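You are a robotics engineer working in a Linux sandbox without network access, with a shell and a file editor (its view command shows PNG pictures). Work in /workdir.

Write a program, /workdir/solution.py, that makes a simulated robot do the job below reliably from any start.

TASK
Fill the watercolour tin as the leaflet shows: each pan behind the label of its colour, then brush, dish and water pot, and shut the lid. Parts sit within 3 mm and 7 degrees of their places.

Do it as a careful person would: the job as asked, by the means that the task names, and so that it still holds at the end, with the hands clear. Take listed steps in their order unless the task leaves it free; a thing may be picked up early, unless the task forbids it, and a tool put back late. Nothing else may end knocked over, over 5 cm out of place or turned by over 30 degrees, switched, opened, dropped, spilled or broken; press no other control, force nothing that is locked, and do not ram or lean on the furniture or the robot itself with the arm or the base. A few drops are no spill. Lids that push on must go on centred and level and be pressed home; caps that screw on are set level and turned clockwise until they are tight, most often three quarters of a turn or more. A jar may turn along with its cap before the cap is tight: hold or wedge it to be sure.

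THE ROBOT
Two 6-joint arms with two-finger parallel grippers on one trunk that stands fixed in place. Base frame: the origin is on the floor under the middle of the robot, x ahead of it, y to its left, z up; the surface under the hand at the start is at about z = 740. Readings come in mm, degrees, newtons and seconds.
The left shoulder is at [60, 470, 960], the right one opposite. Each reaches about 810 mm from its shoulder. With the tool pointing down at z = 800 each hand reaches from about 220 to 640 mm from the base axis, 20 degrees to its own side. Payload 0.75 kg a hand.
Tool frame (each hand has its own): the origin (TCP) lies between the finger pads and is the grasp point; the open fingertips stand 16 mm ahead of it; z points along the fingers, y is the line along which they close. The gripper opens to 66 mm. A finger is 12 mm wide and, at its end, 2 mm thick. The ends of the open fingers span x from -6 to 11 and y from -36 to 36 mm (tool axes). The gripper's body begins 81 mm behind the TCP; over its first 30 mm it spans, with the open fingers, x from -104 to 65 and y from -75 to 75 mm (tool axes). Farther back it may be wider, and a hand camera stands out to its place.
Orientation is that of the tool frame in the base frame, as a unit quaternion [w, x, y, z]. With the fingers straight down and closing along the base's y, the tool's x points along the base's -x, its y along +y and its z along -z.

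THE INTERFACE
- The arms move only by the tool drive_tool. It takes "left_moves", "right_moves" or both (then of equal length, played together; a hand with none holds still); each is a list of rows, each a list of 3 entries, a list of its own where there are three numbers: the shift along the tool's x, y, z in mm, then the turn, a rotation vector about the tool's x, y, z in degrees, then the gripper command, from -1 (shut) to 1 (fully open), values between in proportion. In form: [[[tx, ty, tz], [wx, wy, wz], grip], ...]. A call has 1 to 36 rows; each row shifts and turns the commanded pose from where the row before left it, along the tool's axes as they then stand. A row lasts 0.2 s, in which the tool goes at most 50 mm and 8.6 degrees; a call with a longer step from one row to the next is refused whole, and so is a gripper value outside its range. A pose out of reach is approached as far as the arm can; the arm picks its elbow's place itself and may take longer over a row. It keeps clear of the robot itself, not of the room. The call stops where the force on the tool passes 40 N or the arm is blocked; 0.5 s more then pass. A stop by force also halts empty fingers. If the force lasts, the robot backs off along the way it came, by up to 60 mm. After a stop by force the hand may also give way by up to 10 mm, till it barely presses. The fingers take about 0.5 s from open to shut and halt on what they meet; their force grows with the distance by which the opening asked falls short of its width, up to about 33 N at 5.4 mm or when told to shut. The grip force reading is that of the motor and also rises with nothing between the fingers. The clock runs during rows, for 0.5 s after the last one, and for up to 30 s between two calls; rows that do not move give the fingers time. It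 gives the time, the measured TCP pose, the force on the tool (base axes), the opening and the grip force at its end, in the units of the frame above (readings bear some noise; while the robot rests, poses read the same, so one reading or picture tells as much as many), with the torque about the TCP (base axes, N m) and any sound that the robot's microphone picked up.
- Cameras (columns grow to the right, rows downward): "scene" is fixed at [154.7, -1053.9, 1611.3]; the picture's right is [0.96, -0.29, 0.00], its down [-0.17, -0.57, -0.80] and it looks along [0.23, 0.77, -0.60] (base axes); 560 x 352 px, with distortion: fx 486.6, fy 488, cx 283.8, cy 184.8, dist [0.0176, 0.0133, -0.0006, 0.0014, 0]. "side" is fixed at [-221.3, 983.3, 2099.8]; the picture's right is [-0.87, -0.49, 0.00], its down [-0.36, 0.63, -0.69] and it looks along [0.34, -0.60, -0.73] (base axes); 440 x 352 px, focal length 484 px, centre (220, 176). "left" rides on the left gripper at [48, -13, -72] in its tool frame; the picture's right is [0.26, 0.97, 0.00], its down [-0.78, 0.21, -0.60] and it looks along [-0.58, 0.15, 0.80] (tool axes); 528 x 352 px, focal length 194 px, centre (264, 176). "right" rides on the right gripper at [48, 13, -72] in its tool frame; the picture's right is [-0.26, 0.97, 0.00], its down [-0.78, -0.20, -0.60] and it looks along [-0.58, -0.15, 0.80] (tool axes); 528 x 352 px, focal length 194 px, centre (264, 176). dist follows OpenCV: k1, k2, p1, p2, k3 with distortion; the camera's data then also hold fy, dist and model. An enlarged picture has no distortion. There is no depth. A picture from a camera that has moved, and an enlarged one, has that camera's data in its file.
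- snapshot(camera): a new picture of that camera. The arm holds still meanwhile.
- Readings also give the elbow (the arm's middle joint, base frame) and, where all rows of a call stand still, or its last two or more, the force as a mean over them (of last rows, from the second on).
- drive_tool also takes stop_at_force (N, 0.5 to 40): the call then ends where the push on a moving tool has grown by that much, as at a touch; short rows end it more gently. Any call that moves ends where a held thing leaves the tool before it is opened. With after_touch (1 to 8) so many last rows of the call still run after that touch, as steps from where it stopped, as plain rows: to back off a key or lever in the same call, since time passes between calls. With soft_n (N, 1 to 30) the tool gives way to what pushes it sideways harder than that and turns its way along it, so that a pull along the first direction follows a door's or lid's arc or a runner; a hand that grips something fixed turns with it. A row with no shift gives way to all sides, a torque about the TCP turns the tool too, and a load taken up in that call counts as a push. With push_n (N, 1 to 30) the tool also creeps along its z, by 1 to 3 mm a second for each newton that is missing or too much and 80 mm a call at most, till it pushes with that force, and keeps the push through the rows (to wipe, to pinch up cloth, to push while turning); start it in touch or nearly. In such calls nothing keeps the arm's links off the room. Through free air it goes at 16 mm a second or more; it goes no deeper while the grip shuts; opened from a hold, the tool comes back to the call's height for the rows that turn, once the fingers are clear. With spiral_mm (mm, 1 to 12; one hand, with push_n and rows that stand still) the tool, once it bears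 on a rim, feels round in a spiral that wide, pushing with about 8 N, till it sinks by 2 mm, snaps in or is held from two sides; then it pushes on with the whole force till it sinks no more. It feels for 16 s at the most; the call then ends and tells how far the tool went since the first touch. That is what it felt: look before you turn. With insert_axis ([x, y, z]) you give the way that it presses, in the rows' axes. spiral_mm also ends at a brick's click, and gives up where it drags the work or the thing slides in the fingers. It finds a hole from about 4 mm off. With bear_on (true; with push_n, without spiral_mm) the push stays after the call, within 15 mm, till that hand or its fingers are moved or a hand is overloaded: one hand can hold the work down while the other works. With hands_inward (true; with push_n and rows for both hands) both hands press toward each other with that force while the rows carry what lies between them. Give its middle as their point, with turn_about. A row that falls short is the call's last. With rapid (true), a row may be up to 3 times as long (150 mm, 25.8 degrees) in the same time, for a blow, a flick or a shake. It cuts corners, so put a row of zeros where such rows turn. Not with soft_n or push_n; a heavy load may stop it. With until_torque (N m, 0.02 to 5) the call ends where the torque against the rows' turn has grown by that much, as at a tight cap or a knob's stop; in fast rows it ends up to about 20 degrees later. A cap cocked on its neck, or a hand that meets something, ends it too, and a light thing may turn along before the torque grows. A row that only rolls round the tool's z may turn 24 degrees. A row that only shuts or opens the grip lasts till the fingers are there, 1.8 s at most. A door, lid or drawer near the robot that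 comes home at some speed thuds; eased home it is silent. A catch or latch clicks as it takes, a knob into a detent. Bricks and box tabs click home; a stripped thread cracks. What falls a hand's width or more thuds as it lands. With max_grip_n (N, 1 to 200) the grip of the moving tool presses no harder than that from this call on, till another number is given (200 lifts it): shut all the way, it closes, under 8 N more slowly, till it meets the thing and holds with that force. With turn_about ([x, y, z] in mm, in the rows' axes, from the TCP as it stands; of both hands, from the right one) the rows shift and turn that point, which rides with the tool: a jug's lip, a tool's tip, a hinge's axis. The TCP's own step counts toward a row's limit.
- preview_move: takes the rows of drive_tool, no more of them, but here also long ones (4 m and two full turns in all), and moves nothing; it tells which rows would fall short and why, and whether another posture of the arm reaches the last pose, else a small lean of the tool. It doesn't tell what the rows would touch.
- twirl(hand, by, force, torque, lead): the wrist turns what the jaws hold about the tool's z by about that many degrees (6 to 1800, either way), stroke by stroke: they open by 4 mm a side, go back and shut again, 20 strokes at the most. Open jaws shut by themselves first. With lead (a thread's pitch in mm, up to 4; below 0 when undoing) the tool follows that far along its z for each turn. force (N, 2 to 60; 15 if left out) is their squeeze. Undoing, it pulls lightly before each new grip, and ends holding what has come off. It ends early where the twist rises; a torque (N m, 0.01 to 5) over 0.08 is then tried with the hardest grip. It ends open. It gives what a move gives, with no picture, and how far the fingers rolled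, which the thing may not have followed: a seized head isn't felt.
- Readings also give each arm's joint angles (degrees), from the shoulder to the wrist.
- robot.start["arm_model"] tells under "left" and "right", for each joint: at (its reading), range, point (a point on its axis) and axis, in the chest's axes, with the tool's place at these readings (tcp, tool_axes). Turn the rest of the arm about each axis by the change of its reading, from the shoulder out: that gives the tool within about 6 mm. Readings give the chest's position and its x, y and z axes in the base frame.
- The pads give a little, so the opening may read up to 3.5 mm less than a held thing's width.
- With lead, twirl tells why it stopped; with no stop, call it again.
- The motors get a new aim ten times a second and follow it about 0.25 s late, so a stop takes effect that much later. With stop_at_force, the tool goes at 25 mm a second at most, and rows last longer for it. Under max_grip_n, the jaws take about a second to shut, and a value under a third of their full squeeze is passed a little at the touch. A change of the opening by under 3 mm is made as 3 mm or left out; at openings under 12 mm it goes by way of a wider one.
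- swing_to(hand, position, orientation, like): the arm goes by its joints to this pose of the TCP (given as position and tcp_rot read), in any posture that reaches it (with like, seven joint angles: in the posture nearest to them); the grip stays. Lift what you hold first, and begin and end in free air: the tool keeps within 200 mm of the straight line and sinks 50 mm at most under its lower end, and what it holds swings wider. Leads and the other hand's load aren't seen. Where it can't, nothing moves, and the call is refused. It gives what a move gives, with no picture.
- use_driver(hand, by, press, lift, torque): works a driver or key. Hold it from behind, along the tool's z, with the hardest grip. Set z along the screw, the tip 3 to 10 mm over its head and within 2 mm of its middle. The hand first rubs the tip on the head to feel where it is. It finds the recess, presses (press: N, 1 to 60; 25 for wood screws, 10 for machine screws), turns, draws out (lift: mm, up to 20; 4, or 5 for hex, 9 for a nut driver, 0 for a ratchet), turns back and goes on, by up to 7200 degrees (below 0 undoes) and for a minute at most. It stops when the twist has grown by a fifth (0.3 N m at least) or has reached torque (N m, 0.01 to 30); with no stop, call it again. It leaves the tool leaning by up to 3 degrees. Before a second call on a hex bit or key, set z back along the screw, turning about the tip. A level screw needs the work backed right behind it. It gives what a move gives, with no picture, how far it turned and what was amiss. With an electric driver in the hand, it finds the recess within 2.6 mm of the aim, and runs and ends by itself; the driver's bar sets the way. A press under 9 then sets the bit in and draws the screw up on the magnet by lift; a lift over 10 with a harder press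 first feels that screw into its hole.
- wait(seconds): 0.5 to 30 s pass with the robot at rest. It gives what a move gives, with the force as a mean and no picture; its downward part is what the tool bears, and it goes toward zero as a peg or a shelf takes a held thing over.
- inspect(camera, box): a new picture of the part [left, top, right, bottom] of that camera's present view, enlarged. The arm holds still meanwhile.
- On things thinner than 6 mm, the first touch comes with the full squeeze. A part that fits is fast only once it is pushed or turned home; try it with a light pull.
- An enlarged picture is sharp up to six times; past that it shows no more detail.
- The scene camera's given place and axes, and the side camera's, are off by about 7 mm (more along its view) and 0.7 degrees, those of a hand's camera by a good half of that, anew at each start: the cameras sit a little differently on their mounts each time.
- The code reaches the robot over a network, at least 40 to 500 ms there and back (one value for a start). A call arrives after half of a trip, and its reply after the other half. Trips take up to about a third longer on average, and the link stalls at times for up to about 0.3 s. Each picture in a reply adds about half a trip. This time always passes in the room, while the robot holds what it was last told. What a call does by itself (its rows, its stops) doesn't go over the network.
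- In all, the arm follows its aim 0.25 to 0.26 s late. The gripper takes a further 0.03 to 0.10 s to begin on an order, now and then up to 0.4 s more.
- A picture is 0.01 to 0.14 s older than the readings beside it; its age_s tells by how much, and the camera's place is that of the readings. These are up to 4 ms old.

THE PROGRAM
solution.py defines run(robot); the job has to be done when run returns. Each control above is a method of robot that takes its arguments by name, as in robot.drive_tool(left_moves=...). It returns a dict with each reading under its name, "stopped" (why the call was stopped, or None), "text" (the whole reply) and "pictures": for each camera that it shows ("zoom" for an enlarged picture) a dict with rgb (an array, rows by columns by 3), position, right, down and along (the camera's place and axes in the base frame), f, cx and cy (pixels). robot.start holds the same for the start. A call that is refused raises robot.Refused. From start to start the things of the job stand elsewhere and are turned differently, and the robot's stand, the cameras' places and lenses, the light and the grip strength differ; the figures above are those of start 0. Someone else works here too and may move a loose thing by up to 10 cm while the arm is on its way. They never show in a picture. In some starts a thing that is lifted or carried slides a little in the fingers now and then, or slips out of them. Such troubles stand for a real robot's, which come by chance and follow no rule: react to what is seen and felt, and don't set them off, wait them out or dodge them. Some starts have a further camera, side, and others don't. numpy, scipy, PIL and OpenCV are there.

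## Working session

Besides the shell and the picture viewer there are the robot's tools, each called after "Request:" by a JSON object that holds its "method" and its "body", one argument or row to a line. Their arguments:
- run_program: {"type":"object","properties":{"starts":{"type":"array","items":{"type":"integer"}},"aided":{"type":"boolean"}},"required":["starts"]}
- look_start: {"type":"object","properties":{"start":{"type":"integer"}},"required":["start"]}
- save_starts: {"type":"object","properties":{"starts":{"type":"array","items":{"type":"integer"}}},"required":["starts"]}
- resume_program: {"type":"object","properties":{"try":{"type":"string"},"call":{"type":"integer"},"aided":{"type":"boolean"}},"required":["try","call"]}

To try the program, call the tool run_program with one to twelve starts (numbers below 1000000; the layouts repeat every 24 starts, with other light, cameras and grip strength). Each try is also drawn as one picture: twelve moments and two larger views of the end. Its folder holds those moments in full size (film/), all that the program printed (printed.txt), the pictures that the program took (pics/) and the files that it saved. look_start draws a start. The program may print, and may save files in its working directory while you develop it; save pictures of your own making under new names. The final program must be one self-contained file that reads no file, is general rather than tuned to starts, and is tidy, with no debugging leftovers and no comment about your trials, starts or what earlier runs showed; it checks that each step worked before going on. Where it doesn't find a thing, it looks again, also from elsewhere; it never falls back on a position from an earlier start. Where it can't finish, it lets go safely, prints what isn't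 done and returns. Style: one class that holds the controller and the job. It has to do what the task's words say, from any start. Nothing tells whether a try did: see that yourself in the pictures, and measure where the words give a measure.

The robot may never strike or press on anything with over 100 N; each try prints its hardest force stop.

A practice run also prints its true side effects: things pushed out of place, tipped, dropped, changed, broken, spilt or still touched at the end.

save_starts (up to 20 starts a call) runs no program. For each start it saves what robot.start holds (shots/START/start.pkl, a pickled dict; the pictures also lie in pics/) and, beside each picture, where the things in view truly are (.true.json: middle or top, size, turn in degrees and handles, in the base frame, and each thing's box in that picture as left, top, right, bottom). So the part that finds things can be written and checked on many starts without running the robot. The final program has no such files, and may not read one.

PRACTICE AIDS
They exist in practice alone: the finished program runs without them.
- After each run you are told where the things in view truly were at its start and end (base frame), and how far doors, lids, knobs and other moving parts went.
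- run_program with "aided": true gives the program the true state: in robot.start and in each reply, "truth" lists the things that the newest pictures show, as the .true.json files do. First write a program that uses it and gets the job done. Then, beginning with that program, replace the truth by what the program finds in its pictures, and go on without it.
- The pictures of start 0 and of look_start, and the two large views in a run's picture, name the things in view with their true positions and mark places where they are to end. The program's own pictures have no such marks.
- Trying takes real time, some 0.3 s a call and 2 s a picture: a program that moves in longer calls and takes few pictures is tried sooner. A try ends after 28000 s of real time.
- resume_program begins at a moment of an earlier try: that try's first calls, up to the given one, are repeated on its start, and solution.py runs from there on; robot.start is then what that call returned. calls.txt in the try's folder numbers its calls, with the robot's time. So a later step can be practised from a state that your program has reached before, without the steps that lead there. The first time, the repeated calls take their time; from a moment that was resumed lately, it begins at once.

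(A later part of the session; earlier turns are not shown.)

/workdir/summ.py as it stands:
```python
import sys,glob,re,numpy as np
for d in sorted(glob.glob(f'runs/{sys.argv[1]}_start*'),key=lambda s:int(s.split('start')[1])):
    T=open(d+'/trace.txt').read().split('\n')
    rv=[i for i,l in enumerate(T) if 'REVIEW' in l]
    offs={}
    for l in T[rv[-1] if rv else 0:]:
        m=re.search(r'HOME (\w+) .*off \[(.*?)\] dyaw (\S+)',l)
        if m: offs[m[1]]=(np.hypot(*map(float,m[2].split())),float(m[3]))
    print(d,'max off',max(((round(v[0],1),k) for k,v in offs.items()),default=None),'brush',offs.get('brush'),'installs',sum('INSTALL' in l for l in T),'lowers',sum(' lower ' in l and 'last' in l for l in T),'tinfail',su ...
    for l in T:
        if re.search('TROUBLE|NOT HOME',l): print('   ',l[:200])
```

Request:
{"method": "run_program", "body": {
  "starts": [72,73,74,75,76,77,78,79,80,81,82,89],
  "aided": true
}}

```text
start 72: the program ran to its end; ended at 1642 s after 745 calls; force stops 0; side effects: none; picture: runs/042_start72/film.png
truly, at the start (base frame, mm): watercolour tin middle [475.0, 2.0, 747.0], turned -72.0 degrees; teal refill pan middle [318.0, 314.0, 756.0], turned -94.0 degrees; red refill pan middle [312.0, 230.0, 756.0], turned -94.0 degrees; white refill pan middle [380.0, 310.0, 756.0], turned -94.0 degrees; yellow refill pan middle [374.0, 226.0, 756.0], turned -94.0 degrees; brown refill pan middle [441.0, 306.0, 756.0], turned -94.0 degrees; pink refill pan middle [436.0, 222.0, 756.0], turned -94.0 degrees; blue refill pan middle [521.0, 307.0, 756.0], turned -160.0 degrees; orange refill pan middle [498.0, 218.0, 756.0], turned -94.0 degrees; green refill pan middle [334.0, -222.0, 756.0], turned -96.0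 degrees; purple refill pan middle [320.0, -294.0, 756.0], turned -7.0 degrees; travel brush middle [515.0, -279.0, 760.0], turned -5.0 degrees; small blue dish middle [421.0, -232.0, 756.0], turned -96.0 degrees; little water pot middle [413.0, -299.0, 758.0], turned 73.0 degrees; pan board middle [408.0, 266.0, 744.0], turned -94.0 degrees; brush board middle [422.0, -274.0, 749.0], turned -96.0 degrees
truly, at the end (base frame, mm): watercolour tin middle [479.0, 1.0, 747.0], turned -71.0 degrees; teal refill pan middle [462.0, 49.0, 751.0], turned 108.0 degrees; red refill pan middle [436.0, -13.0, 751.0], turned -71.0 degrees; white refill pan middle [510.0, -96.0, 751.0], turned 108.0 degrees; yellow refill pan middle [403.0, 82.0, 751.0], turned -72.0 degrees; brown refill pan middle [494.0, -47.0, 751.0], turned -72.0 degrees; pink refill pan middle [451.0, -62.0, 751.0], turned -72.0 degrees; blue refill pan middle [445.0, 97.0, 751.0], turned 109.0 degrees; orange refill pan middle [420.0, 34.0, 751.0], turned -72.0 degrees; green refill pan middle [478.0, 1.0, 751.0], turned -72.0 degrees; purple refill pan middle [468.0, -109.0, 751.0], turned 109.0 degrees; travel brush middle [509.0, 74.0, 753.0], turned 19.0 degrees; small blue dish middle [542.0, -21.0, 751.0], turned -72.0 degrees; little water pot middle [561.0, -76.0, 753.0], turned 93.0 degrees; folded yellow t-shirt middle [431.0, 561.0, 792.0], turned -90.0 degrees; folded yellow t-shirt middle [437.0, 555.0, 771.0], turned -89.0 degrees
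truly, parts that move: watercolour tin lid turns from 0 (shut) to 135 (open) degrees: 135 at the start, -0 to 135 on the way, -0 at the end
brown: it is not where it was
white: it is not where it was
white: it is not where it was
Done.
real 1268s cpu 264s

start 73: the program ran to its end; ended at 1085 s after 566 calls; force stops 0; side effects: none; picture: runs/042_start73/film.png
truly, at the start (base frame, mm): watercolour tin middle [413.0, -17.0, 747.0], turned -86.0 degrees; teal refill pan middle [290.0, 318.0, 756.0], turned -88.0 degrees; red refill pan middle [282.0, 216.0, 756.0], turned -62.0 degrees; white refill pan middle [352.0, 320.0, 756.0], turned -88.0 degrees; yellow refill pan middle [355.0, 236.0, 756.0], turned -88.0 degrees; brown refill pan middle [414.0, 322.0, 756.0], turned -88.0 degrees; pink refill pan middle [417.0, 238.0, 756.0], turned -88.0 degrees; blue refill pan middle [476.0, 324.0, 756.0], turned -88.0 degrees; orange refill pan middle [479.0, 240.0, 756.0], turned -88.0 degrees; green refill pan middle [305.0, -217.0, 756.0], turned -92.0 degrees; purple refill pan middle [304.0, -314.0, 756.0], turned 69.0 degrees; travel brush middle [490.0, -260.0, 760.0], turned -1.0 degrees; small blue dish middle [393.0, -220.0, 756.0], turned -92.0 degrees; little water pot middle [397.0, -318.0, 758.0], turned 117.0 degrees; pan board middle [385.0, 279.0, 744.0], turned -88.0 degrees; brush board middle [397.0, -262.0, 749.0], turned -92.0 degrees
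truly, at the end (base frame, mm): watercolour tin middle [414.0, -16.0, 747.0], turned -85.0 degrees; teal refill pan middle [409.0, 34.0, 751.0], turned -86.0 degrees; red refill pan middle [367.0, -20.0, 751.0], turned 95.0 degrees; white refill pan middle [421.0, -117.0, 751.0], turned -86.0 degrees; yellow refill pan middle [360.0, 81.0, 751.0], turned -85.0 degrees; brown refill pan middle [416.0, -67.0, 751.0], turned -86.0 degrees; pink refill pan middle [372.0, -70.0, 751.0], turned -85.0 degrees; blue refill pan middle [405.0, 85.0, 751.0], turned -85.0 degrees; orange refill pan middle [364.0, 31.0, 751.0], turned -86.0 degrees; green refill pan middle [413.0, -15.0, 751.0], turned -86.0 degrees; purple refill pan middle [376.0, -121.0, 751.0], turned 95.0 degrees; travel brush middle [461.0, 47.0, 753.0], turned 5.0 degrees; small blue dish middle [469.0, -53.0, 751.0], turned -85.0 degrees; little water pot middle [473.0, -110.0, 753.0], turned 91.0 degrees; folded yellow t-shirt middle [381.0, 561.0, 792.0], turned -90.0 degrees; folded yellow t-shirt middle [387.0, 555.0, 771.0], turned -89.0 degrees
truly, parts that move: watercolour tin lid turns from 0 (shut) to 135 (open) degrees: 135 at the start, -0 to 135 on the way, -0 at the end
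Done.
real 929s cpu 92s

start 74: the program ran to its end; ended at 850 s after 540 calls; force stops 0; side effects: none; picture: runs/042_start74/film.png
truly, at the start (base frame, mm): watercolour tin middle [435.0, 37.0, 747.0], turned -86.0 degrees; teal refill pan middle [351.0, 364.0, 756.0], turned -89.0 degrees; red refill pan middle [352.0, 280.0, 756.0], turned -89.0 degrees; white refill pan middle [413.0, 365.0, 756.0], turned -89.0 degrees; yellow refill pan middle [414.0, 281.0, 756.0], turned -89.0 degrees; brown refill pan middle [475.0, 366.0, 756.0], turned -89.0 degrees; pink refill pan middle [476.0, 282.0, 756.0], turned -89.0 degrees; blue refill pan middle [537.0, 367.0, 756.0], turned -89.0 degrees; orange refill pan middle [538.0, 283.0, 756.0], turned -89.0 degrees; green refill pan middle [308.0, -180.0, 756.0], turned 43.0 degrees; purple refill pan middle [328.0, -274.0, 756.0], turned -70.0 degrees; travel brush middle [497.0, -202.0, 760.0], turned 11.0 degrees; small blue dish middle [409.0, -167.0, 756.0], turned -86.0 degrees; little water pot middle [409.0, -265.0, 758.0], turned -80.0 degrees; pan board middle [444.0, 323.0, 744.0], turned -89.0 degrees; brush board middle [407.0, -223.0, 749.0], turned -80.0 degrees
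truly, at the end (base frame, mm): watercolour tin middle [438.0, 33.0, 747.0], turned -86.0 degrees; teal refill pan middle [433.0, 84.0, 751.0], turned -86.0 degrees; red refill pan middle [391.0, 30.0, 751.0], turned -85.0 degrees; white refill pan middle [444.0, -68.0, 751.0], turned -86.0 degrees; yellow refill pan middle [385.0, 131.0, 751.0], turned -86.0 degrees; brown refill pan middle [440.0, -18.0, 751.0], turned -86.0 degrees; pink refill pan middle [395.0, -21.0, 751.0], turned -86.0 degrees; blue refill pan middle [429.0, 135.0, 751.0], turned -85.0 degrees; orange refill pan middle [388.0, 81.0, 751.0], turned 94.0 degrees; green refill pan middle [437.0, 33.0, 751.0], turned -86.0 degrees; purple refill pan middle [399.0, -71.0, 751.0], turned -86.0 degrees; travel brush middle [485.0, 97.0, 753.0], turned 4.0 degrees; small blue dish middle [493.0, -4.0, 751.0], turned -86.0 degrees; little water pot middle [497.0, -61.0, 753.0], turned -104.0 degrees; folded yellow t-shirt middle [431.0, 611.0, 792.0], turned -90.0 degrees; folded yellow t-shirt middle [437.0, 605.0, 771.0], turned -89.0 degrees
truly, parts that move: watercolour tin lid turns from 0 (shut) to 135 (open) degrees: 135 at the start, 0 to 135 on the way, -0 at the end
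Done.
real 841s cpu 89s

start 75: the program ran to its end; ended at 985 s after 548 calls; force stops 0; side effects: none; picture: runs/042_start75/film.png
truly, at the start (base frame, mm): watercolour tin middle [425.0, -3.0, 747.0], turned -100.0 degrees; teal refill pan middle [393.0, 298.0, 756.0], turned -87.0 degrees; red refill pan middle [398.0, 214.0, 756.0], turned -87.0 degrees; white refill pan middle [446.0, 299.0, 756.0], turned 98.0 degrees; yellow refill pan middle [460.0, 218.0, 756.0], turned -87.0 degrees; brown refill pan middle [517.0, 305.0, 756.0], turned -87.0 degrees; pink refill pan middle [522.0, 221.0, 756.0], turned -87.0 degrees; blue refill pan middle [579.0, 309.0, 756.0], turned -87.0 degrees; orange refill pan middle [580.0, 242.0, 756.0], turned 10.0 degrees; green refill pan middle [373.0, -216.0, 756.0], turned -93.0 degrees; purple refill pan middle [369.0, -300.0, 756.0], turned -93.0 degrees; travel brush middle [557.0, -262.0, 760.0], turned -2.0 degrees; small blue dish middle [471.0, -208.0, 756.0], turned 155.0 degrees; little water pot middle [457.0, -304.0, 758.0], turned -93.0 degrees; watercolour tin lid middle [569.0, -29.0, 802.0], turned to 135.0 degrees (shut 0.0, open 135.0); brush board middle [464.0, -262.0, 749.0], turned -93.0 degrees
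truly, at the end (base frame, mm): watercolour tin middle [426.0, -2.0, 747.0], turned -100.0 degrees; teal refill pan middle [434.0, 48.0, 751.0], turned -100.0 degrees; red refill pan middle [380.0, 6.0, 751.0], turned -100.0 degrees; white refill pan middle [406.0, -102.0, 751.0], turned 80.0 degrees; yellow refill pan middle [399.0, 105.0, 751.0], turned -100.0 degrees; brown refill pan middle [415.0, -52.0, 751.0], turned -101.0 degrees; pink refill pan middle [372.0, -44.0, 751.0], turned -101.0 degrees; blue refill pan middle [443.0, 97.0, 751.0], turned -100.0 degrees; orange refill pan middle [390.0, 55.0, 751.0], turned 79.0 degrees; green refill pan middle [425.0, -2.0, 751.0], turned -100.0 degrees; purple refill pan middle [362.0, -94.0, 751.0], turned -100.0 degrees; travel brush middle [488.0, 47.0, 753.0], turned 170.0 degrees; small blue dish middle [470.0, -53.0, 751.0], turned 79.0 degrees; little water pot middle [460.0, -109.0, 753.0], turned -133.0 degrees; folded yellow t-shirt middle [431.0, 561.0, 792.0], turned -90.0 degrees; folded yellow t-shirt middle [437.0, 555.0, 771.0], turned -89.0 degrees
truly, parts that move: watercolour tin lid turns from 0 (shut) to 135 (open) degrees: 135 at the start, -0 to 135 on the way, -0 at the end
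Done.
real 883s cpu 85s

start 76: the program ran to its end; ended at 952 s after 579 calls; force stops 0; side effects: none; picture: runs/042_start76/film.png
truly, at the start (base frame, mm): watercolour tin middle [435.0, -159.0, 747.0], turned -88.0 degrees; teal refill pan middle [317.0, 168.0, 756.0], turned -55.0 degrees; red refill pan middle [312.0, 84.0, 756.0], turned -103.0 degrees; white refill pan middle [392.0, 152.0, 756.0], turned -103.0 degrees; yellow refill pan middle [373.0, 70.0, 756.0], turned -103.0 degrees; brown refill pan middle [452.0, 137.0, 756.0], turned -103.0 degrees; pink refill pan middle [433.0, 56.0, 756.0], turned -103.0 degrees; blue refill pan middle [527.0, 131.0, 756.0], turned -53.0 degrees; orange refill pan middle [493.0, 42.0, 756.0], turned -103.0 degrees; green refill pan middle [391.0, -366.0, 756.0], turned -93.0 degrees; purple refill pan middle [386.0, -449.0, 756.0], turned -93.0 degrees; travel brush middle [574.0, -412.0, 760.0], turned -2.0 degrees; small blue dish middle [479.0, -370.0, 756.0], turned -93.0 degrees; little water pot middle [461.0, -438.0, 758.0], turned -100.0 degrees; pan board middle [412.0, 104.0, 744.0], turned -103.0 degrees; brush board middle [481.0, -412.0, 749.0], turned -93.0 degrees
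truly, at the end (base frame, mm): watercolour tin middle [439.0, -157.0, 747.0], turned -88.0 degrees; teal refill pan middle [436.0, -107.0, 751.0], turned 93.0 degrees; red refill pan middle [393.0, -158.0, 751.0], turned -88.0 degrees; white refill pan middle [442.0, -258.0, 751.0], turned -88.0 degrees; yellow refill pan middle [388.0, -57.0, 751.0], turned -87.0 degrees; brown refill pan middle [440.0, -207.0, 751.0], turned -88.0 degrees; pink refill pan middle [395.0, -210.0, 751.0], turned -87.0 degrees; blue refill pan middle [434.0, -55.0, 751.0], turned -87.0 degrees; orange refill pan middle [391.0, -108.0, 751.0], turned -87.0 degrees; green refill pan middle [437.0, -157.0, 751.0], turned -88.0 degrees; purple refill pan middle [397.0, -260.0, 751.0], turned -88.0 degrees; travel brush middle [489.0, -94.0, 753.0], turned -178.0 degrees; small blue dish middle [493.0, -196.0, 751.0], turned 92.0 degrees; little water pot middle [496.0, -253.0, 753.0], turned -99.0 degrees; folded yellow t-shirt middle [431.0, 411.0, 792.0], turned -90.0 degrees; folded yellow t-shirt middle [437.0, 405.0, 771.0], turned -89.0 degrees
truly, parts that move: watercolour tin lid turns from 0 (shut) to 135 (open) degrees: 135 at the start, -0 to 135 on the way, -0 at the end
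Done.
real 875s cpu 82s

start 77: the program ran to its end; ended at 922 s after 605 calls; force stops 0; side effects: none; picture: runs/042_start77/film.png
truly, at the start (base frame, mm): watercolour tin middle [496.0, -10.0, 747.0], turned -85.0 degrees; teal refill pan middle [314.0, 281.0, 756.0], turned -77.0 degrees; red refill pan middle [334.0, 199.0, 756.0], turned -77.0 degrees; white refill pan middle [365.0, 312.0, 756.0], turned 3.0 degrees; yellow refill pan middle [394.0, 214.0, 756.0], turned -77.0 degrees; brown refill pan middle [435.0, 310.0, 756.0], turned -77.0 degrees; pink refill pan middle [454.0, 228.0, 756.0], turned -77.0 degrees; blue refill pan middle [495.0, 324.0, 756.0], turned -77.0 degrees; orange refill pan middle [515.0, 243.0, 756.0], turned -77.0 degrees; green refill pan middle [354.0, -222.0, 756.0], turned -176.0 degrees; purple refill pan middle [371.0, -321.0, 756.0], turned -90.0 degrees; travel brush middle [557.0, -273.0, 760.0], turned 1.0 degrees; small blue dish middle [458.0, -237.0, 756.0], turned -90.0 degrees; little water pot middle [459.0, -321.0, 758.0], turned -90.0 degrees; pan board middle [415.0, 262.0, 744.0], turned -77.0 degrees; brush board middle [464.0, -279.0, 749.0], turned -90.0 degrees
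truly, at the end (base frame, mm): watercolour tin middle [501.0, -10.0, 747.0], turned -84.0 degrees; teal refill pan middle [494.0, 40.0, 751.0], turned -84.0 degrees; red refill pan middle [455.0, -15.0, 751.0], turned -84.0 degrees; white refill pan middle [509.0, -111.0, 751.0], turned -84.0 degrees; yellow refill pan middle [444.0, 87.0, 751.0], turned -84.0 degrees; brown refill pan middle [504.0, -60.0, 751.0], turned -84.0 degrees; pink refill pan middle [460.0, -65.0, 751.0], turned -84.0 degrees; blue refill pan middle [489.0, 92.0, 751.0], turned -84.0 degrees; orange refill pan middle [450.0, 36.0, 751.0], turned -84.0 degrees; green refill pan middle [500.0, -10.0, 751.0], turned -84.0 degrees; purple refill pan middle [465.0, -115.0, 751.0], turned -84.0 degrees; travel brush middle [547.0, 55.0, 753.0], turned 6.0 degrees; small blue dish middle [557.0, -46.0, 751.0], turned -84.0 degrees; little water pot middle [563.0, -103.0, 753.0], turned -84.0 degrees; folded yellow t-shirt middle [431.0, 561.0, 792.0], turned -90.0 degrees; folded yellow t-shirt middle [437.0, 555.0, 771.0], turned -89.0 degrees
truly, parts that move: watercolour tin lid turns from 0 (shut) to 135 (open) degrees: 135 at the start, -0 to 135 on the way, -0 at the end
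Done.
real 905s cpu 93s

start 78: the program ran to its end; ended at 923 s after 595 calls; force stops 0; side effects: none; picture: runs/042_start78/film.png
truly, at the start (base frame, mm): watercolour tin middle [485.0, 0.0, 747.0], turned -105.0 degrees; teal refill pan middle [318.0, 314.0, 756.0], turned -90.0 degrees; red refill pan middle [318.0, 230.0, 756.0], turned -90.0 degrees; white refill pan middle [380.0, 314.0, 756.0], turned -90.0 degrees; yellow refill pan middle [380.0, 230.0, 756.0], turned -90.0 degrees; brown refill pan middle [442.0, 314.0, 756.0], turned -90.0 degrees; pink refill pan middle [442.0, 230.0, 756.0], turned -90.0 degrees; blue refill pan middle [504.0, 314.0, 756.0], turned -90.0 degrees; orange refill pan middle [500.0, 214.0, 756.0], turned 132.0 degrees; green refill pan middle [351.0, -229.0, 756.0], turned -87.0 degrees; purple refill pan middle [356.0, -312.0, 756.0], turned -87.0 degrees; travel brush middle [538.0, -254.0, 760.0], turned 5.0 degrees; small blue dish middle [456.0, -240.0, 756.0], turned 157.0 degrees; little water pot middle [444.0, -307.0, 758.0], turned -87.0 degrees; brush board middle [446.0, -265.0, 749.0], turned -87.0 degrees; pan board middle [411.0, 272.0, 744.0], turned -90.0 degrees
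truly, at the end (base frame, mm): watercolour tin middle [510.0, -39.0, 747.0], turned -114.0 degrees; teal refill pan middle [529.0, 9.0, 751.0], turned -113.0 degrees; red refill pan middle [467.0, -20.0, 751.0], turned -113.0 degrees; white refill pan middle [468.0, -131.0, 751.0], turned -114.0 degrees; yellow refill pan middle [508.0, 74.0, 751.0], turned -114.0 degrees; brown refill pan middle [489.0, -84.0, 751.0], turned -114.0 degrees; pink refill pan middle [448.0, -66.0, 751.0], turned 66.0 degrees; blue refill pan middle [549.0, 55.0, 751.0], turned -114.0 degrees; orange refill pan middle [487.0, 27.0, 751.0], turned 67.0 degrees; green refill pan middle [509.0, -38.0, 751.0], turned -114.0 degrees; purple refill pan middle [427.0, -113.0, 751.0], turned -114.0 degrees; travel brush middle [582.0, -4.0, 753.0], turned -24.0 degrees; small blue dish middle [541.0, -98.0, 751.0], turned -114.0 degrees; little water pot middle [519.0, -150.0, 753.0], turned -140.0 degrees; folded yellow t-shirt middle [431.0, 561.0, 792.0], turned -90.0 degrees; folded yellow t-shirt middle [437.0, 555.0, 771.0], turned -89.0 degrees
truly, parts that move: watercolour tin lid turns from 0 (shut) to 135 (open) degrees: 135 at the start, -0 to 135 on the way, -0 at the end
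Done.
real 867s cpu 91s

start 79: the program ran to its end; ended at 1035 s after 602 calls; force stops 0; side effects: none; picture: runs/042_start79/film.png
truly, at the start (base frame, mm): watercolour tin middle [480.0, -5.0, 747.0], turned -95.0 degrees; teal refill pan middle [432.0, 316.0, 756.0], turned -97.0 degrees; red refill pan middle [422.0, 233.0, 756.0], turned -97.0 degrees; white refill pan middle [493.0, 309.0, 756.0], turned -97.0 degrees; yellow refill pan middle [484.0, 226.0, 756.0], turned -97.0 degrees; brown refill pan middle [555.0, 302.0, 756.0], turned -97.0 degrees; pink refill pan middle [545.0, 218.0, 756.0], turned -97.0 degrees; blue refill pan middle [621.0, 277.0, 756.0], turned -59.0 degrees; orange refill pan middle [607.0, 211.0, 756.0], turned -97.0 degrees; green refill pan middle [457.0, -209.0, 756.0], turned 41.0 degrees; purple refill pan middle [451.0, -322.0, 756.0], turned 175.0 degrees; travel brush middle [627.0, -272.0, 760.0], turned -3.0 degrees; small blue dish middle [532.0, -228.0, 756.0], turned -94.0 degrees; little water pot middle [526.0, -312.0, 758.0], turned -94.0 degrees; brush board middle [534.0, -271.0, 749.0], turned -94.0 degrees; watercolour tin lid middle [626.0, -17.0, 802.0], turned to 135.0 degrees (shut 0.0, open 135.0)
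truly, at the end (base frame, mm): watercolour tin middle [484.0, -5.0, 747.0], turned -95.0 degrees; teal refill pan middle [487.0, 46.0, 751.0], turned -94.0 degrees; red refill pan middle [438.0, -1.0, 751.0], turned -95.0 degrees; white refill pan middle [474.0, -105.0, 751.0], turned -95.0 degrees; yellow refill pan middle [446.0, 100.0, 751.0], turned -94.0 degrees; brown refill pan middle [479.0, -55.0, 751.0], turned -95.0 degrees; pink refill pan middle [433.0, -52.0, 751.0], turned -95.0 degrees; blue refill pan middle [490.0, 96.0, 751.0], turned -94.0 degrees; orange refill pan middle [442.0, 49.0, 751.0], turned -95.0 degrees; green refill pan middle [483.0, -4.0, 751.0], turned 85.0 degrees; purple refill pan middle [429.0, -102.0, 751.0], turned -95.0 degrees; travel brush middle [540.0, 52.0, 753.0], turned 175.0 degrees; small blue dish middle [532.0, -51.0, 751.0], turned -95.0 degrees; little water pot middle [528.0, -107.0, 753.0], turned -124.0 degrees; folded yellow t-shirt middle [481.0, 561.0, 792.0], turned -90.0 degrees; folded yellow t-shirt middle [487.0, 555.0, 771.0], turned -89.0 degrees
truly, parts that move: watercolour tin lid turns from 0 (shut) to 135 (open) degrees: 135 at the start, -0 to 135 on the way, -0 at the end
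white: it is not where it was
Done.
real 911s cpu 101s

start 80: the program ran to its end; ended at 980 s after 611 calls; force stops 0; side effects: none; picture: runs/042_start80/film.png
truly, at the start (base frame, mm): watercolour tin middle [446.0, -154.0, 747.0], turned -84.0 degrees; teal refill pan middle [329.0, 164.0, 756.0], turned -85.0 degrees; red refill pan middle [337.0, 80.0, 756.0], turned -85.0 degrees; white refill pan middle [391.0, 170.0, 756.0], turned -85.0 degrees; yellow refill pan middle [399.0, 86.0, 756.0], turned -85.0 degrees; brown refill pan middle [456.0, 190.0, 756.0], turned 27.0 degrees; pink refill pan middle [461.0, 92.0, 756.0], turned -85.0 degrees; blue refill pan middle [514.0, 182.0, 756.0], turned -85.0 degrees; orange refill pan middle [522.0, 98.0, 756.0], turned -85.0 degrees; green refill pan middle [330.0, -382.0, 756.0], turned -85.0 degrees; purple refill pan middle [338.0, -465.0, 756.0], turned -85.0 degrees; travel brush middle [519.0, -401.0, 760.0], turned 6.0 degrees; small blue dish middle [435.0, -387.0, 756.0], turned 141.0 degrees; little water pot middle [438.0, -468.0, 758.0], turned 139.0 degrees; brush board middle [427.0, -415.0, 749.0], turned -85.0 degrees; pan board middle [426.0, 131.0, 744.0], turned -85.0 degrees
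truly, at the end (base frame, mm): watercolour tin middle [448.0, -152.0, 747.0], turned -84.0 degrees; teal refill pan middle [441.0, -101.0, 751.0], turned 96.0 degrees; red refill pan middle [402.0, -156.0, 751.0], turned -84.0 degrees; white refill pan middle [457.0, -253.0, 751.0], turned -84.0 degrees; yellow refill pan middle [392.0, -56.0, 751.0], turned -84.0 degrees; brown refill pan middle [451.0, -202.0, 751.0], turned 96.0 degrees; pink refill pan middle [406.0, -207.0, 751.0], turned 96.0 degrees; blue refill pan middle [436.0, -50.0, 751.0], turned 96.0 degrees; orange refill pan middle [397.0, -106.0, 751.0], turned -84.0 degrees; green refill pan middle [447.0, -151.0, 751.0], turned -84.0 degrees; purple refill pan middle [412.0, -257.0, 751.0], turned 95.0 degrees; travel brush middle [494.0, -87.0, 753.0], turned 6.0 degrees; small blue dish middle [504.0, -188.0, 751.0], turned -84.0 degrees; little water pot middle [509.0, -245.0, 753.0], turned 145.0 degrees; folded yellow t-shirt middle [431.0, 411.0, 792.0], turned -90.0 degrees; folded yellow t-shirt middle [437.0, 405.0, 771.0], turned -89.0 degrees
truly, parts that move: watercolour tin lid turns from 0 (shut) to 135 (open) degrees: 135 at the start, -0 to 135 on the way, -0 at the end
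green: it is not where it was
Done.
real 933s cpu 133s

start 81: the program ran to its end; ended at 846 s after 590 calls; force stops 0; side effects: none; picture: runs/042_start81/film.png
truly, at the start (base frame, mm): watercolour tin middle [416.0, -57.0, 747.0], turned -94.0 degrees; teal refill pan middle [371.0, 243.0, 756.0], turned -80.0 degrees; red refill pan middle [387.0, 160.0, 756.0], turned -80.0 degrees; white refill pan middle [432.0, 254.0, 756.0], turned -80.0 degrees; yellow refill pan middle [443.0, 187.0, 756.0], turned 122.0 degrees; brown refill pan middle [493.0, 265.0, 756.0], turned -80.0 degrees; pink refill pan middle [509.0, 183.0, 756.0], turned -80.0 degrees; blue refill pan middle [554.0, 276.0, 756.0], turned -80.0 degrees; orange refill pan middle [569.0, 194.0, 756.0], turned -80.0 degrees; green refill pan middle [379.0, -289.0, 756.0], turned -86.0 degrees; purple refill pan middle [385.0, -373.0, 756.0], turned -86.0 degrees; travel brush middle [567.0, -313.0, 760.0], turned 5.0 degrees; small blue dish middle [461.0, -263.0, 756.0], turned -57.0 degrees; little water pot middle [485.0, -367.0, 758.0], turned 144.0 degrees; pan board middle [470.0, 218.0, 744.0], turned -80.0 degrees; watercolour tin lid middle [561.0, -66.0, 802.0], turned to 135.0 degrees (shut 0.0, open 135.0)
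truly, at the end (base frame, mm): watercolour tin middle [418.0, -60.0, 747.0], turned -93.0 degrees; teal refill pan middle [420.0, -9.0, 751.0], turned -93.0 degrees; red refill pan middle [372.0, -58.0, 751.0], turned -93.0 degrees; white refill pan middle [411.0, -160.0, 751.0], turned -93.0 degrees; yellow refill pan middle [377.0, 45.0, 751.0], turned 87.0 degrees; brown refill pan middle [414.0, -110.0, 751.0], turned -94.0 degrees; pink refill pan middle [370.0, -107.0, 751.0], turned -93.0 degrees; blue refill pan middle [423.0, 42.0, 751.0], turned -93.0 degrees; orange refill pan middle [375.0, -7.0, 751.0], turned -93.0 degrees; green refill pan middle [417.0, -59.0, 751.0], turned -93.0 degrees; purple refill pan middle [367.0, -158.0, 751.0], turned -93.0 degrees; travel brush middle [473.0, -4.0, 753.0], turned 177.0 degrees; small blue dish middle [468.0, -104.0, 751.0], turned 87.0 degrees; little water pot middle [465.0, -162.0, 753.0], turned 143.0 degrees; folded yellow t-shirt middle [431.0, 511.0, 792.0], turned -90.0 degrees; folded yellow t-shirt middle [437.0, 505.0, 771.0], turned -89.0 degrees
truly, parts that move: watercolour tin lid turns from 0 (shut) to 135 (open) degrees: 135 at the start, -0 to 135 on the way, -0 at the end
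brown: it is not where it was
Done.
real 861s cpu 99s

start 82: the program ran to its end; ended at 942 s after 636 calls; force stops 0; side effects: none; picture: runs/042_start82/film.png
truly, at the start (base frame, mm): watercolour tin middle [507.0, -8.0, 747.0], turned -86.0 degrees; teal refill pan middle [383.0, 297.0, 756.0], turned -89.0 degrees; red refill pan middle [384.0, 213.0, 756.0], turned -89.0 degrees; white refill pan middle [445.0, 298.0, 756.0], turned -89.0 degrees; yellow refill pan middle [436.0, 214.0, 756.0], turned -58.0 degrees; brown refill pan middle [507.0, 299.0, 756.0], turned -89.0 degrees; pink refill pan middle [508.0, 215.0, 756.0], turned -89.0 degrees; blue refill pan middle [569.0, 300.0, 756.0], turned -89.0 degrees; orange refill pan middle [570.0, 216.0, 756.0], turned -89.0 degrees; green refill pan middle [375.0, -213.0, 756.0], turned -93.0 degrees; purple refill pan middle [370.0, -297.0, 756.0], turned -93.0 degrees; travel brush middle [559.0, -261.0, 760.0], turned -2.0 degrees; small blue dish middle [456.0, -201.0, 756.0], turned -135.0 degrees; little water pot middle [458.0, -303.0, 758.0], turned -93.0 degrees; pan board middle [476.0, 257.0, 744.0], turned -89.0 degrees; brush board middle [466.0, -261.0, 749.0], turned -93.0 degrees
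truly, at the end (base frame, mm): watercolour tin middle [534.0, 33.0, 747.0], turned -78.0 degrees; teal refill pan middle [522.0, 82.0, 751.0], turned -78.0 degrees; red refill pan middle [489.0, 22.0, 751.0], turned -78.0 degrees; white refill pan middle [554.0, -67.0, 751.0], turned -78.0 degrees; yellow refill pan middle [468.0, 122.0, 751.0], turned -78.0 degrees; brown refill pan middle [543.0, -18.0, 751.0], turned -78.0 degrees; pink refill pan middle [499.0, -27.0, 751.0], turned -78.0 degrees; blue refill pan middle [511.0, 131.0, 751.0], turned -78.0 degrees; orange refill pan middle [478.0, 72.0, 751.0], turned -78.0 degrees; green refill pan middle [533.0, 32.0, 751.0], turned -78.0 degrees; purple refill pan middle [510.0, -77.0, 751.0], turned -78.0 degrees; travel brush middle [573.0, 101.0, 753.0], turned 12.0 degrees; small blue dish middle [594.0, 2.0, 751.0], turned -78.0 degrees; little water pot middle [606.0, -53.0, 753.0], turned -80.0 degrees; folded yellow t-shirt middle [481.0, 561.0, 792.0], turned -90.0 degrees; folded yellow t-shirt middle [487.0, 555.0, 771.0], turned -89.0 degrees
truly, parts that move: watercolour tin lid turns from 0 (shut) to 135 (open) degrees: 135 at the start, -0 to 135 on the way, -0 at the end
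Done.
real 926s cpu 100s

start 89: the program ran to its end; ended at 843 s after 517 calls; force stops 0; side effects: none; picture: runs/042_start89/film.png
truly, at the start (base frame, mm): watercolour tin middle [460.0, -65.0, 747.0], turned -83.0 degrees; teal refill pan middle [368.0, 291.0, 756.0], turned -100.0 degrees; red refill pan middle [382.0, 192.0, 756.0], turned -88.0 degrees; white refill pan middle [441.0, 279.0, 756.0], turned -88.0 degrees; yellow refill pan middle [444.0, 195.0, 756.0], turned -88.0 degrees; brown refill pan middle [494.0, 291.0, 756.0], turned -47.0 degrees; pink refill pan middle [506.0, 197.0, 756.0], turned -88.0 degrees; blue refill pan middle [565.0, 284.0, 756.0], turned -88.0 degrees; orange refill pan middle [568.0, 200.0, 756.0], turned -88.0 degrees; green refill pan middle [365.0, -279.0, 756.0], turned -93.0 degrees; purple refill pan middle [361.0, -363.0, 756.0], turned -93.0 degrees; travel brush middle [549.0, -326.0, 760.0], turned -2.0 degrees; small blue dish middle [453.0, -284.0, 756.0], turned -93.0 degrees; little water pot middle [449.0, -368.0, 758.0], turned -93.0 degrees; pan board middle [474.0, 238.0, 744.0], turned -88.0 degrees; watercolour tin lid middle [605.0, -46.0, 802.0], turned to 135.0 degrees (shut 0.0, open 135.0)
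truly, at the end (base frame, mm): watercolour tin middle [462.0, -67.0, 747.0], turned -83.0 degrees; teal refill pan middle [454.0, -17.0, 751.0], turned -83.0 degrees; red refill pan middle [417.0, -73.0, 751.0], turned -83.0 degrees; white refill pan middle [474.0, -168.0, 751.0], turned -83.0 degrees; yellow refill pan middle [403.0, 28.0, 751.0], turned -83.0 degrees; brown refill pan middle [468.0, -117.0, 751.0], turned -83.0 degrees; pink refill pan middle [423.0, -123.0, 751.0], turned -83.0 degrees; blue refill pan middle [448.0, 33.0, 751.0], turned 97.0 degrees; orange refill pan middle [410.0, -23.0, 751.0], turned -83.0 degrees; green refill pan middle [461.0, -66.0, 751.0], turned 97.0 degrees; purple refill pan middle [430.0, -173.0, 751.0], turned -83.0 degrees; travel brush middle [506.0, 0.0, 753.0], turned 7.0 degrees; small blue dish middle [519.0, -102.0, 751.0], turned -82.0 degrees; little water pot middle [527.0, -158.0, 753.0], turned -115.0 degrees; folded yellow t-shirt middle [431.0, 511.0, 792.0], turned -90.0 degrees; folded yellow t-shirt middle [437.0, 505.0, 771.0], turned -89.0 degrees
truly, parts that move: watercolour tin lid turns from 0 (shut) to 135 (open) degrees: 135 at the start, -0 to 135 on the way, -0 at the end
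Done.
real 796s cpu 81s
```

```bash
cd /workdir; python summ.py 042 | cut -c1-180; ls runs/042_start72; grep -nE "INSTALL|TROUBLE|scan " runs/042_start72/trace.txt | cut -c1-260 | head -60
```

```text
runs/042_start72 max off (np.float64(1.7), 'purple') brush (np.float64(0.8544003745317531), 0.0) installs 27 lowers 32 tinfail 2
    [170 v55 359s] TROUBLE it is not where it was 39.8
    [209 v66 449s] TROUBLE it is not where it was 34.8
    [222 v71 482s] TROUBLE it is not where it was 34.8
    [230 v74 498s]  NOT HOME white [ 1.9 -2.1 -0.2] [-0.3  0.4  0.2] TRUE [380.0, 310.0, 756.0] tilt 0 off [-426.6    5.3] dyaw -22.0 tin [477.0, 0.0] -72.0
    [232 v75 501s] TROUBLE it is not where it was 34.8
    [240 v78 516s]  NOT HOME white [ 1.8 -2.1 -0.1] [-0.3  0.3  0.1] TRUE [380.0, 310.0, 756.0] tilt 0 off [-426.6    5.3] dyaw -22.0 tin [477.0, 0.0] -72.0
    [242 v79 520s] TROUBLE it is not where it was 34.8
    [256 v85 555s] TROUBLE it is not where it was 34.8
    [272 v92 601s] TROUBLE it is not where it was 34.8
    [292 v101 667s] TROUBLE it is not where it was 34.8
runs/042_start73 max off (np.float64(1.6), 'yellow') brush (np.float64(1.4866068747318504), 0.0) installs 17 lowers 32 tinfail 0
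runs/042_start74 max off (np.float64(1.8), 'white') brush (np.float64(0.7071067811865476), 0.0) installs 17 lowers 30 tinfail 0
    [510 v157 781s]  NOT HOME orange [ 4.6  0.3 -0.1] [-0.2  0.   0.1] TRUE [388.0, 81.0, 751.0] tilt 0 off [-0.5  0.3] dyaw 0.0 tin [438.0, 33.0] -86.0
runs/042_start75 max off (np.float64(2.0), 'blue') brush (np.float64(1.3038404810405297), 0.0) installs 16 lowers 30 tinfail 0
    [335 v95 594s]  NOT HOME red [-4.  -0.6 -0.4] [-0.4 -2.  -0.3] TRUE [380.0, 6.0, 751.0] tilt 0 off [0.1 0.1] dyaw 0.0 tin [426.0, -2.0] -100.0
    [471 v134 828s]  NOT HOME dish [-0.4  1.2  1.1] [4.5 0.8 0.2] TRUE [470.0, -53.0, 751.0] tilt 0 off [0.5 0.4] dyaw -1.0 tin [426.0, -2.0] -100.0
runs/042_start76 max off (np.float64(2.2), 'pot') brush (np.float64(1.1704699910719627), 0.0) installs 18 lowers 31 tinfail 0
runs/042_start77 max off (np.float64(2.1), 'brush') brush (np.float64(2.12602916254693), 0.0) installs 20 lowers 33 tinfail 1
    [548 v166 816s]  NOT HOME white [-4.  -0.1  2.3] [0.3 2.1 0.4] TRUE [509.0, -112.0, 751.0] tilt 0 off [0.6 0.1] dyaw 0.0 tin [500.0, -10.0] -84.0
    [559 v175 826s]  NOT HOME red [-2.7 -0.   1.8] [-0.4  1.8  0.3] TRUE [454.0, -15.0, 751.0] tilt 0 off [0.2 0.5] dyaw 0.0 tin [500.0, -10.0] -84.0
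runs/042_start78 max off (np.float64(1.3), 'white') brush (np.float64(0.5), 0.0) installs 19 lowers 33 tinfail 0
runs/042_start79 max off (np.float64(2.1), 'pot') brush (np.float64(0.7071067811865475), 0.0) installs 20 lowers 32 tinfail 0
    [180 v56 330s] TROUBLE it is not where it was 39.8
runs/042_start80 max off (np.float64(1.4), 'green') brush (np.float64(0.7615773105863908), 0.0) installs 20 lowers 32 tinfail 0
    [163 v55 337s] TROUBLE it is not where it was 39.8
runs/042_start81 max off (np.float64(2.0), 'pink') brush (np.float64(1.3152946437965907), 0.0) installs 18 lowers 33 tinfail 0
    [131 v42 214s] TROUBLE it is not where it was 39.9
    [466 v131 649s]  NOT HOME brush [2.5 0.4 0.4] [ 0.  -0.2  0. ] TRUE [473.0, -6.0, 753.0] tilt 90 off [3.3 0.3] dyaw 0.0 tin [418.0, -60.0] -93.0
    [468 v132 651s]  NOT HOME brush [2.5 0.3 0.5] [ 0.  -0.4  0. ] TRUE [473.0, -6.0, 753.0] tilt 90 off [3.3 0.3] dyaw 0.0 tin [418.0, -60.0] -93.0
runs/042_start82 max off (np.float64(1.5), 'yellow') brush (np.float64(0.7810249675906654), 0.0) installs 21 lowers 34 tinfail 0
    [574 v173 810s]  NOT HOME pot [ 0.6 -3.  -2.7] [ 0.6 -0.  -0. ] TRUE [569.0, -103.0, 753.0] tilt 0 off [-0.3  0.4] dyaw -2.0 tin [510.0, -8.0] -86.0
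runs/042_start89 max off (np.float64(2.1), 'blue') brush (np.float64(1.104536101718726), 0.0) installs 16 lowers 29 tinfail 0
calls.txt
film
film.png
log.pkl
pics
printed.txt
solution.py
trace.txt
19:[33 v14 75s] scan green:332,-225,84/12 purple:319,-298,174/8 brush:513,-280,-96/5 dish:421,-233,84/4 pot:413,-302,0/3
20:[35 v15 83s] scan green:332,-225,84/12 purple:319,-299,174/3 brush:515,-280,-96/3 dish:421,-233,84/4 pot:414,-303,0/3
21:[38 v16 98s] scan blue:521,306,21/2 teal:314,308,87/5 green:332,-225,84/12 brown:440,302,87/4 white:377,305,90/2 yellow:373,220,87/6 orange:500,214,90/6 red:311,223,87/8 pink:437,217,90/5 purple:319,-299,174/3 brush:515,-280,-96/3 dish:421,-233,84/4 pot:414
22:[40 v17 107s] scan blue:518,303,21/2 teal:314,308,87/5 green:332,-225,84/12 brown:438,300,87/4 white:375,303,87/2 yellow:373,220,87/6 orange:497,212,87/6 red:311,223,87/8 pink:437,217,90/5 purple:319,-299,174/3 brush:515,-280,-96/3 dish:421,-233,84/4 pot:41
24:[40 v17 107s] INSTALL blue
51:[70 v25 163s] INSTALL teal
78:[97 v33 213s] INSTALL green
95:[117 v39 255s] INSTALL green
122:[147 v47 308s] INSTALL brown
142:[165 v53 343s] INSTALL brown
150:[170 v55 359s] TROUBLE it is not where it was 39.8
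151:[172 v55 363s] INSTALL brown
152:[175 v56 373s] scan white:375,303,87/2 yellow:373,220,87/6 orange:497,212,87/6 red:311,223,87/8 pink:437,217,90/5 purple:319,-299,174/3 brush:515,-280,-96/3 dish:421,-233,84/4 pot:414,-303,0/3
153:[177 v57 381s] scan brown:303,-71,111/5 white:385,81,108/4 yellow:373,220,87/6 orange:497,212,87/6 red:311,223,87/8 pink:437,217,90/5 purple:319,-299,174/3 brush:515,-280,-96/3 dish:421,-233,84/4 pot:414,-303,0/3
181:[206 v65 438s] INSTALL white
187:[209 v66 449s] TROUBLE it is not where it was 34.8
188:[211 v66 453s] INSTALL white
195:[220 v70 474s] scan white:449,-72,111/2 yellow:373,220,87/6 orange:497,212,87/6 red:311,223,87/8 pink:437,217,90/5 purple:319,-299,174/3 brush:515,-280,-96/3 dish:421,-233,84/4 pot:414,-303,0/3
200:[222 v71 482s] TROUBLE it is not where it was 34.8
201:[224 v71 487s] INSTALL white
213:[232 v75 501s] TROUBLE it is not where it was 34.8
214:[234 v75 505s] INSTALL white
226:[242 v79 520s] TROUBLE it is not where it was 34.8
227:[244 v79 524s] INSTALL white
234:[252 v83 538s] scan yellow:373,220,87/6 orange:497,212,87/6 red:311,223,87/8 pink:437,217,90/5 purple:319,-299,174/3 brush:515,-280,-96/3 dish:421,-233,84/4 pot:414,-303,0/3
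235:[254 v84 546s] scan white:432,-22,108/6 yellow:373,220,87/6 orange:497,212,87/6 red:311,223,87/8 pink:437,217,90/5 purple:319,-299,174/3 brush:515,-280,-96/3 dish:421,-233,84/4 pot:414,-303,0/3
240:[256 v85 555s] TROUBLE it is not where it was 34.8
241:[258 v85 559s] INSTALL white
248:[266 v89 574s] scan yellow:373,220,87/6 orange:497,212,87/6 red:311,223,87/8 pink:437,217,90/5 purple:319,-299,174/3 brush:515,-280,-96/3 dish:421,-233,84/4 pot:414,-303,0/3
249:[268 v90 582s] scan white:432,-23,111/4 yellow:373,220,87/6 orange:497,212,87/6 red:311,223,87/8 pink:437,217,90/5 purple:319,-299,174/3 brush:515,-280,-96/3 dish:421,-233,84/4 pot:414,-303,0/3
250:[270 v91 592s] scan white:418,15,108/6 yellow:373,220,87/6 orange:497,212,87/6 red:311,223,87/8 pink:437,217,90/5 purple:319,-299,174/3 brush:515,-280,-96/3 dish:421,-233,84/4 pot:414,-303,0/3
256:[272 v92 601s] TROUBLE it is not where it was 34.8
257:[274 v92 605s] INSTALL white
264:[282 v96 620s] scan white:450,-73,111/3 yellow:373,220,87/6 orange:497,212,87/6 red:311,223,87/8 pink:437,217,90/5 purple:319,-299,174/3 brush:515,-280,-96/3 dish:421,-233,84/4 pot:414,-303,0/3
265:[284 v97 629s] scan white:426,-26,111/6 yellow:373,220,87/6 orange:497,212,87/6 red:311,223,87/8 pink:437,217,90/5 purple:319,-299,174/3 brush:515,-280,-96/3 dish:421,-233,84/4 pot:414,-303,0/3
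266:[286 v98 637s] scan white:426,-26,111/6 yellow:373,220,87/6 orange:497,212,87/6 red:311,223,87/8 pink:437,217,90/5 purple:319,-299,174/3 brush:515,-280,-96/3 dish:421,-233,84/4 pot:414,-303,0/3
267:[288 v99 646s] scan white:451,-71,108/3 yellow:373,220,87/6 orange:497,212,87/6 red:311,223,87/8 pink:437,217,90/5 purple:319,-299,174/3 brush:515,-280,-96/3 dish:421,-233,84/4 pot:414,-303,0/3
268:[290 v100 655s] scan white:459,-122,108/3 yellow:373,220,87/6 orange:497,212,87/6 red:311,223,87/8 pink:437,217,90/5 purple:319,-299,174/3 brush:515,-280,-96/3 dish:421,-233,84/4 pot:414,-303,0/3
273:[292 v101 667s] TROUBLE it is not where it was 34.8
274:[294 v101 671s] INSTALL white
281:[302 v105 689s] scan white:457,-79,21/4 yellow:373,220,87/6 orange:497,212,87/6 red:311,223,87/8 pink:437,217,90/5 purple:319,-299,174/3 brush:515,-280,-96/3 dish:421,-233,84/4 pot:414,-303,0/3
282:[304 v106 698s] scan white:410,20,111/4 yellow:373,220,87/6 orange:497,212,87/6 red:311,223,87/8 pink:437,217,90/5 purple:319,-299,174/3 brush:515,-280,-96/3 dish:421,-233,84/4 pot:414,-303,0/3
283:[306 v107 706s] scan white:410,20,111/4 yellow:373,220,87/6 orange:497,212,87/6 red:311,223,87/8 pink:437,217,90/5 purple:319,-299,174/3 brush:515,-280,-96/3 dish:421,-233,84/4 pot:414,-303,0/3
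284:[308 v108 714s] scan white:410,20,111/4 yellow:373,220,87/6 orange:497,212,87/6 red:311,223,87/8 pink:437,217,90/5 purple:319,-299,174/3 brush:515,-280,-96/3 dish:421,-233,84/4 pot:414,-303,0/3
285:[310 v109 723s] scan white:458,-121,108/2 yellow:373,220,87/6 orange:497,212,87/6 red:311,223,87/8 pink:437,217,90/5 purple:319,-299,174/3 brush:515,-280,-96/3 dish:421,-233,84/4 pot:414,-303,0/3
286:[312 v110 732s] scan white:458,-121,108/2 yellow:373,220,87/6 orange:497,212,87/6 red:311,223,87/8 pink:437,217,90/5 purple:319,-299,174/3 brush:515,-280,-96/3 dish:421,-233,84/4 pot:414,-303,0/3
287:[314 v111 740s] scan white:450,-75,111/2 yellow:373,220,87/6 orange:497,212,87/6 red:311,223,87/8 pink:437,217,90/5 purple:319,-299,174/3 brush:515,-280,-96/3 dish:421,-233,84/4 pot:414,-303,0/3
288:[316 v112 749s] scan white:450,-75,111/2 yellow:373,220,87/6 orange:497,212,87/6 red:311,223,87/8 pink:437,217,90/5 purple:319,-299,174/3 brush:515,-280,-96/3 dish:421,-233,84/4 pot:414,-303,0/3
289:[319 v113 763s] scan white:450,-75,111/2 yellow:373,220,87/6 orange:497,212,87/6 red:311,223,87/8 pink:437,217,90/5 purple:319,-299,174/3 brush:515,-280,-96/3 dish:421,-233,84/4 pot:414,-303,0/3
290:[322 v114 777s] scan white:450,-75,111/2 yellow:373,220,87/6 orange:497,212,87/6 red:311,223,87/8 pink:437,217,90/5 purple:319,-299,174/3 brush:515,-280,-96/3 dish:422,-236,84/4 pot:414,-303,0/4
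291:[324 v115 786s] scan white:450,-75,111/2 yellow:373,220,87/6 orange:497,212,87/6 red:311,223,87/8 pink:437,217,90/5 purple:319,-299,174/3 brush:514,-281,-96/3 dish:422,-236,84/4 pot:414,-304,0/4
292:[327 v116 800s] scan white:450,-75,111/2 yellow:373,220,87/6 orange:497,212,87/6 red:311,223,87/8 pink:437,217,90/5 purple:319,-299,174/3 brush:514,-281,-96/3 dish:422,-236,84/4 pot:414,-304,0/4
293:[330 v117 815s] scan white:452,-126,108/4 yellow:373,220,87/6 orange:497,212,87/6 red:311,223,87/8 pink:437,217,90/5 purple:320,-299,174/3 brush:511,-280,-96/1 dish:421,-234,84/4 pot:413,-302,0/4
294:[333 v118 830s] scan white:452,-126,108/4 yellow:373,220,87/6 orange:492,213,87/6 red:311,223,87/8 pink:430,215,87/4 purple:320,-299,174/3 brush:511,-280,-96/1 dish:421,-234,84/4 pot:413,-302,0/4
295:[336 v119 845s] scan white:452,-126,108/4 yellow:373,220,87/6 orange:492,213,87/6 red:311,223,87/8 pink:430,215,87/4 purple:320,-299,174/3 brush:513,-280,-96/3 dish:421,-234,84/4 pot:413,-302,0/4
296:[339 v120 860s] scan white:452,-126,108/4 yellow:370,221,87/6 orange:492,213,87/6 red:307,224,87/8 pink:430,215,87/4 purple:320,-299,174/3 brush:513,-280,-96/3 dish:421,-234,84/4 pot:413,-302,0/4
297:[342 v121 875s] scan white:452,-126,108/4 yellow:370,221,87/6 orange:492,213,87/6 red:307,224,87/8 pink:430,215,87/4 purple:318,-294,174/3 brush:513,-280,-96/3 dish:421,-234,84/4 pot:413,-302,0/4
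298:[345 v122 890s] scan white:452,-126,108/4 yellow:370,221,87/6 orange:496,212,87/6 red:307,224,87/8 pink:433,215,87/4 purple:318,-294,174/3 brush:513,-280,-96/3 dish:421,-234,84/4 pot:413,-302,0/4
299:[347 v123 898s] scan white:378,305,87/4 yellow:374,219,87/5 orange:496,212,87/6 red:311,222,90/5 pink:437,216,87/4 purple:318,-294,174/3 brush:513,-280,-96/3 dish:421,-234,84/4 pot:413,-302,0/4
319:[365 v129 937s] INSTALL white
```

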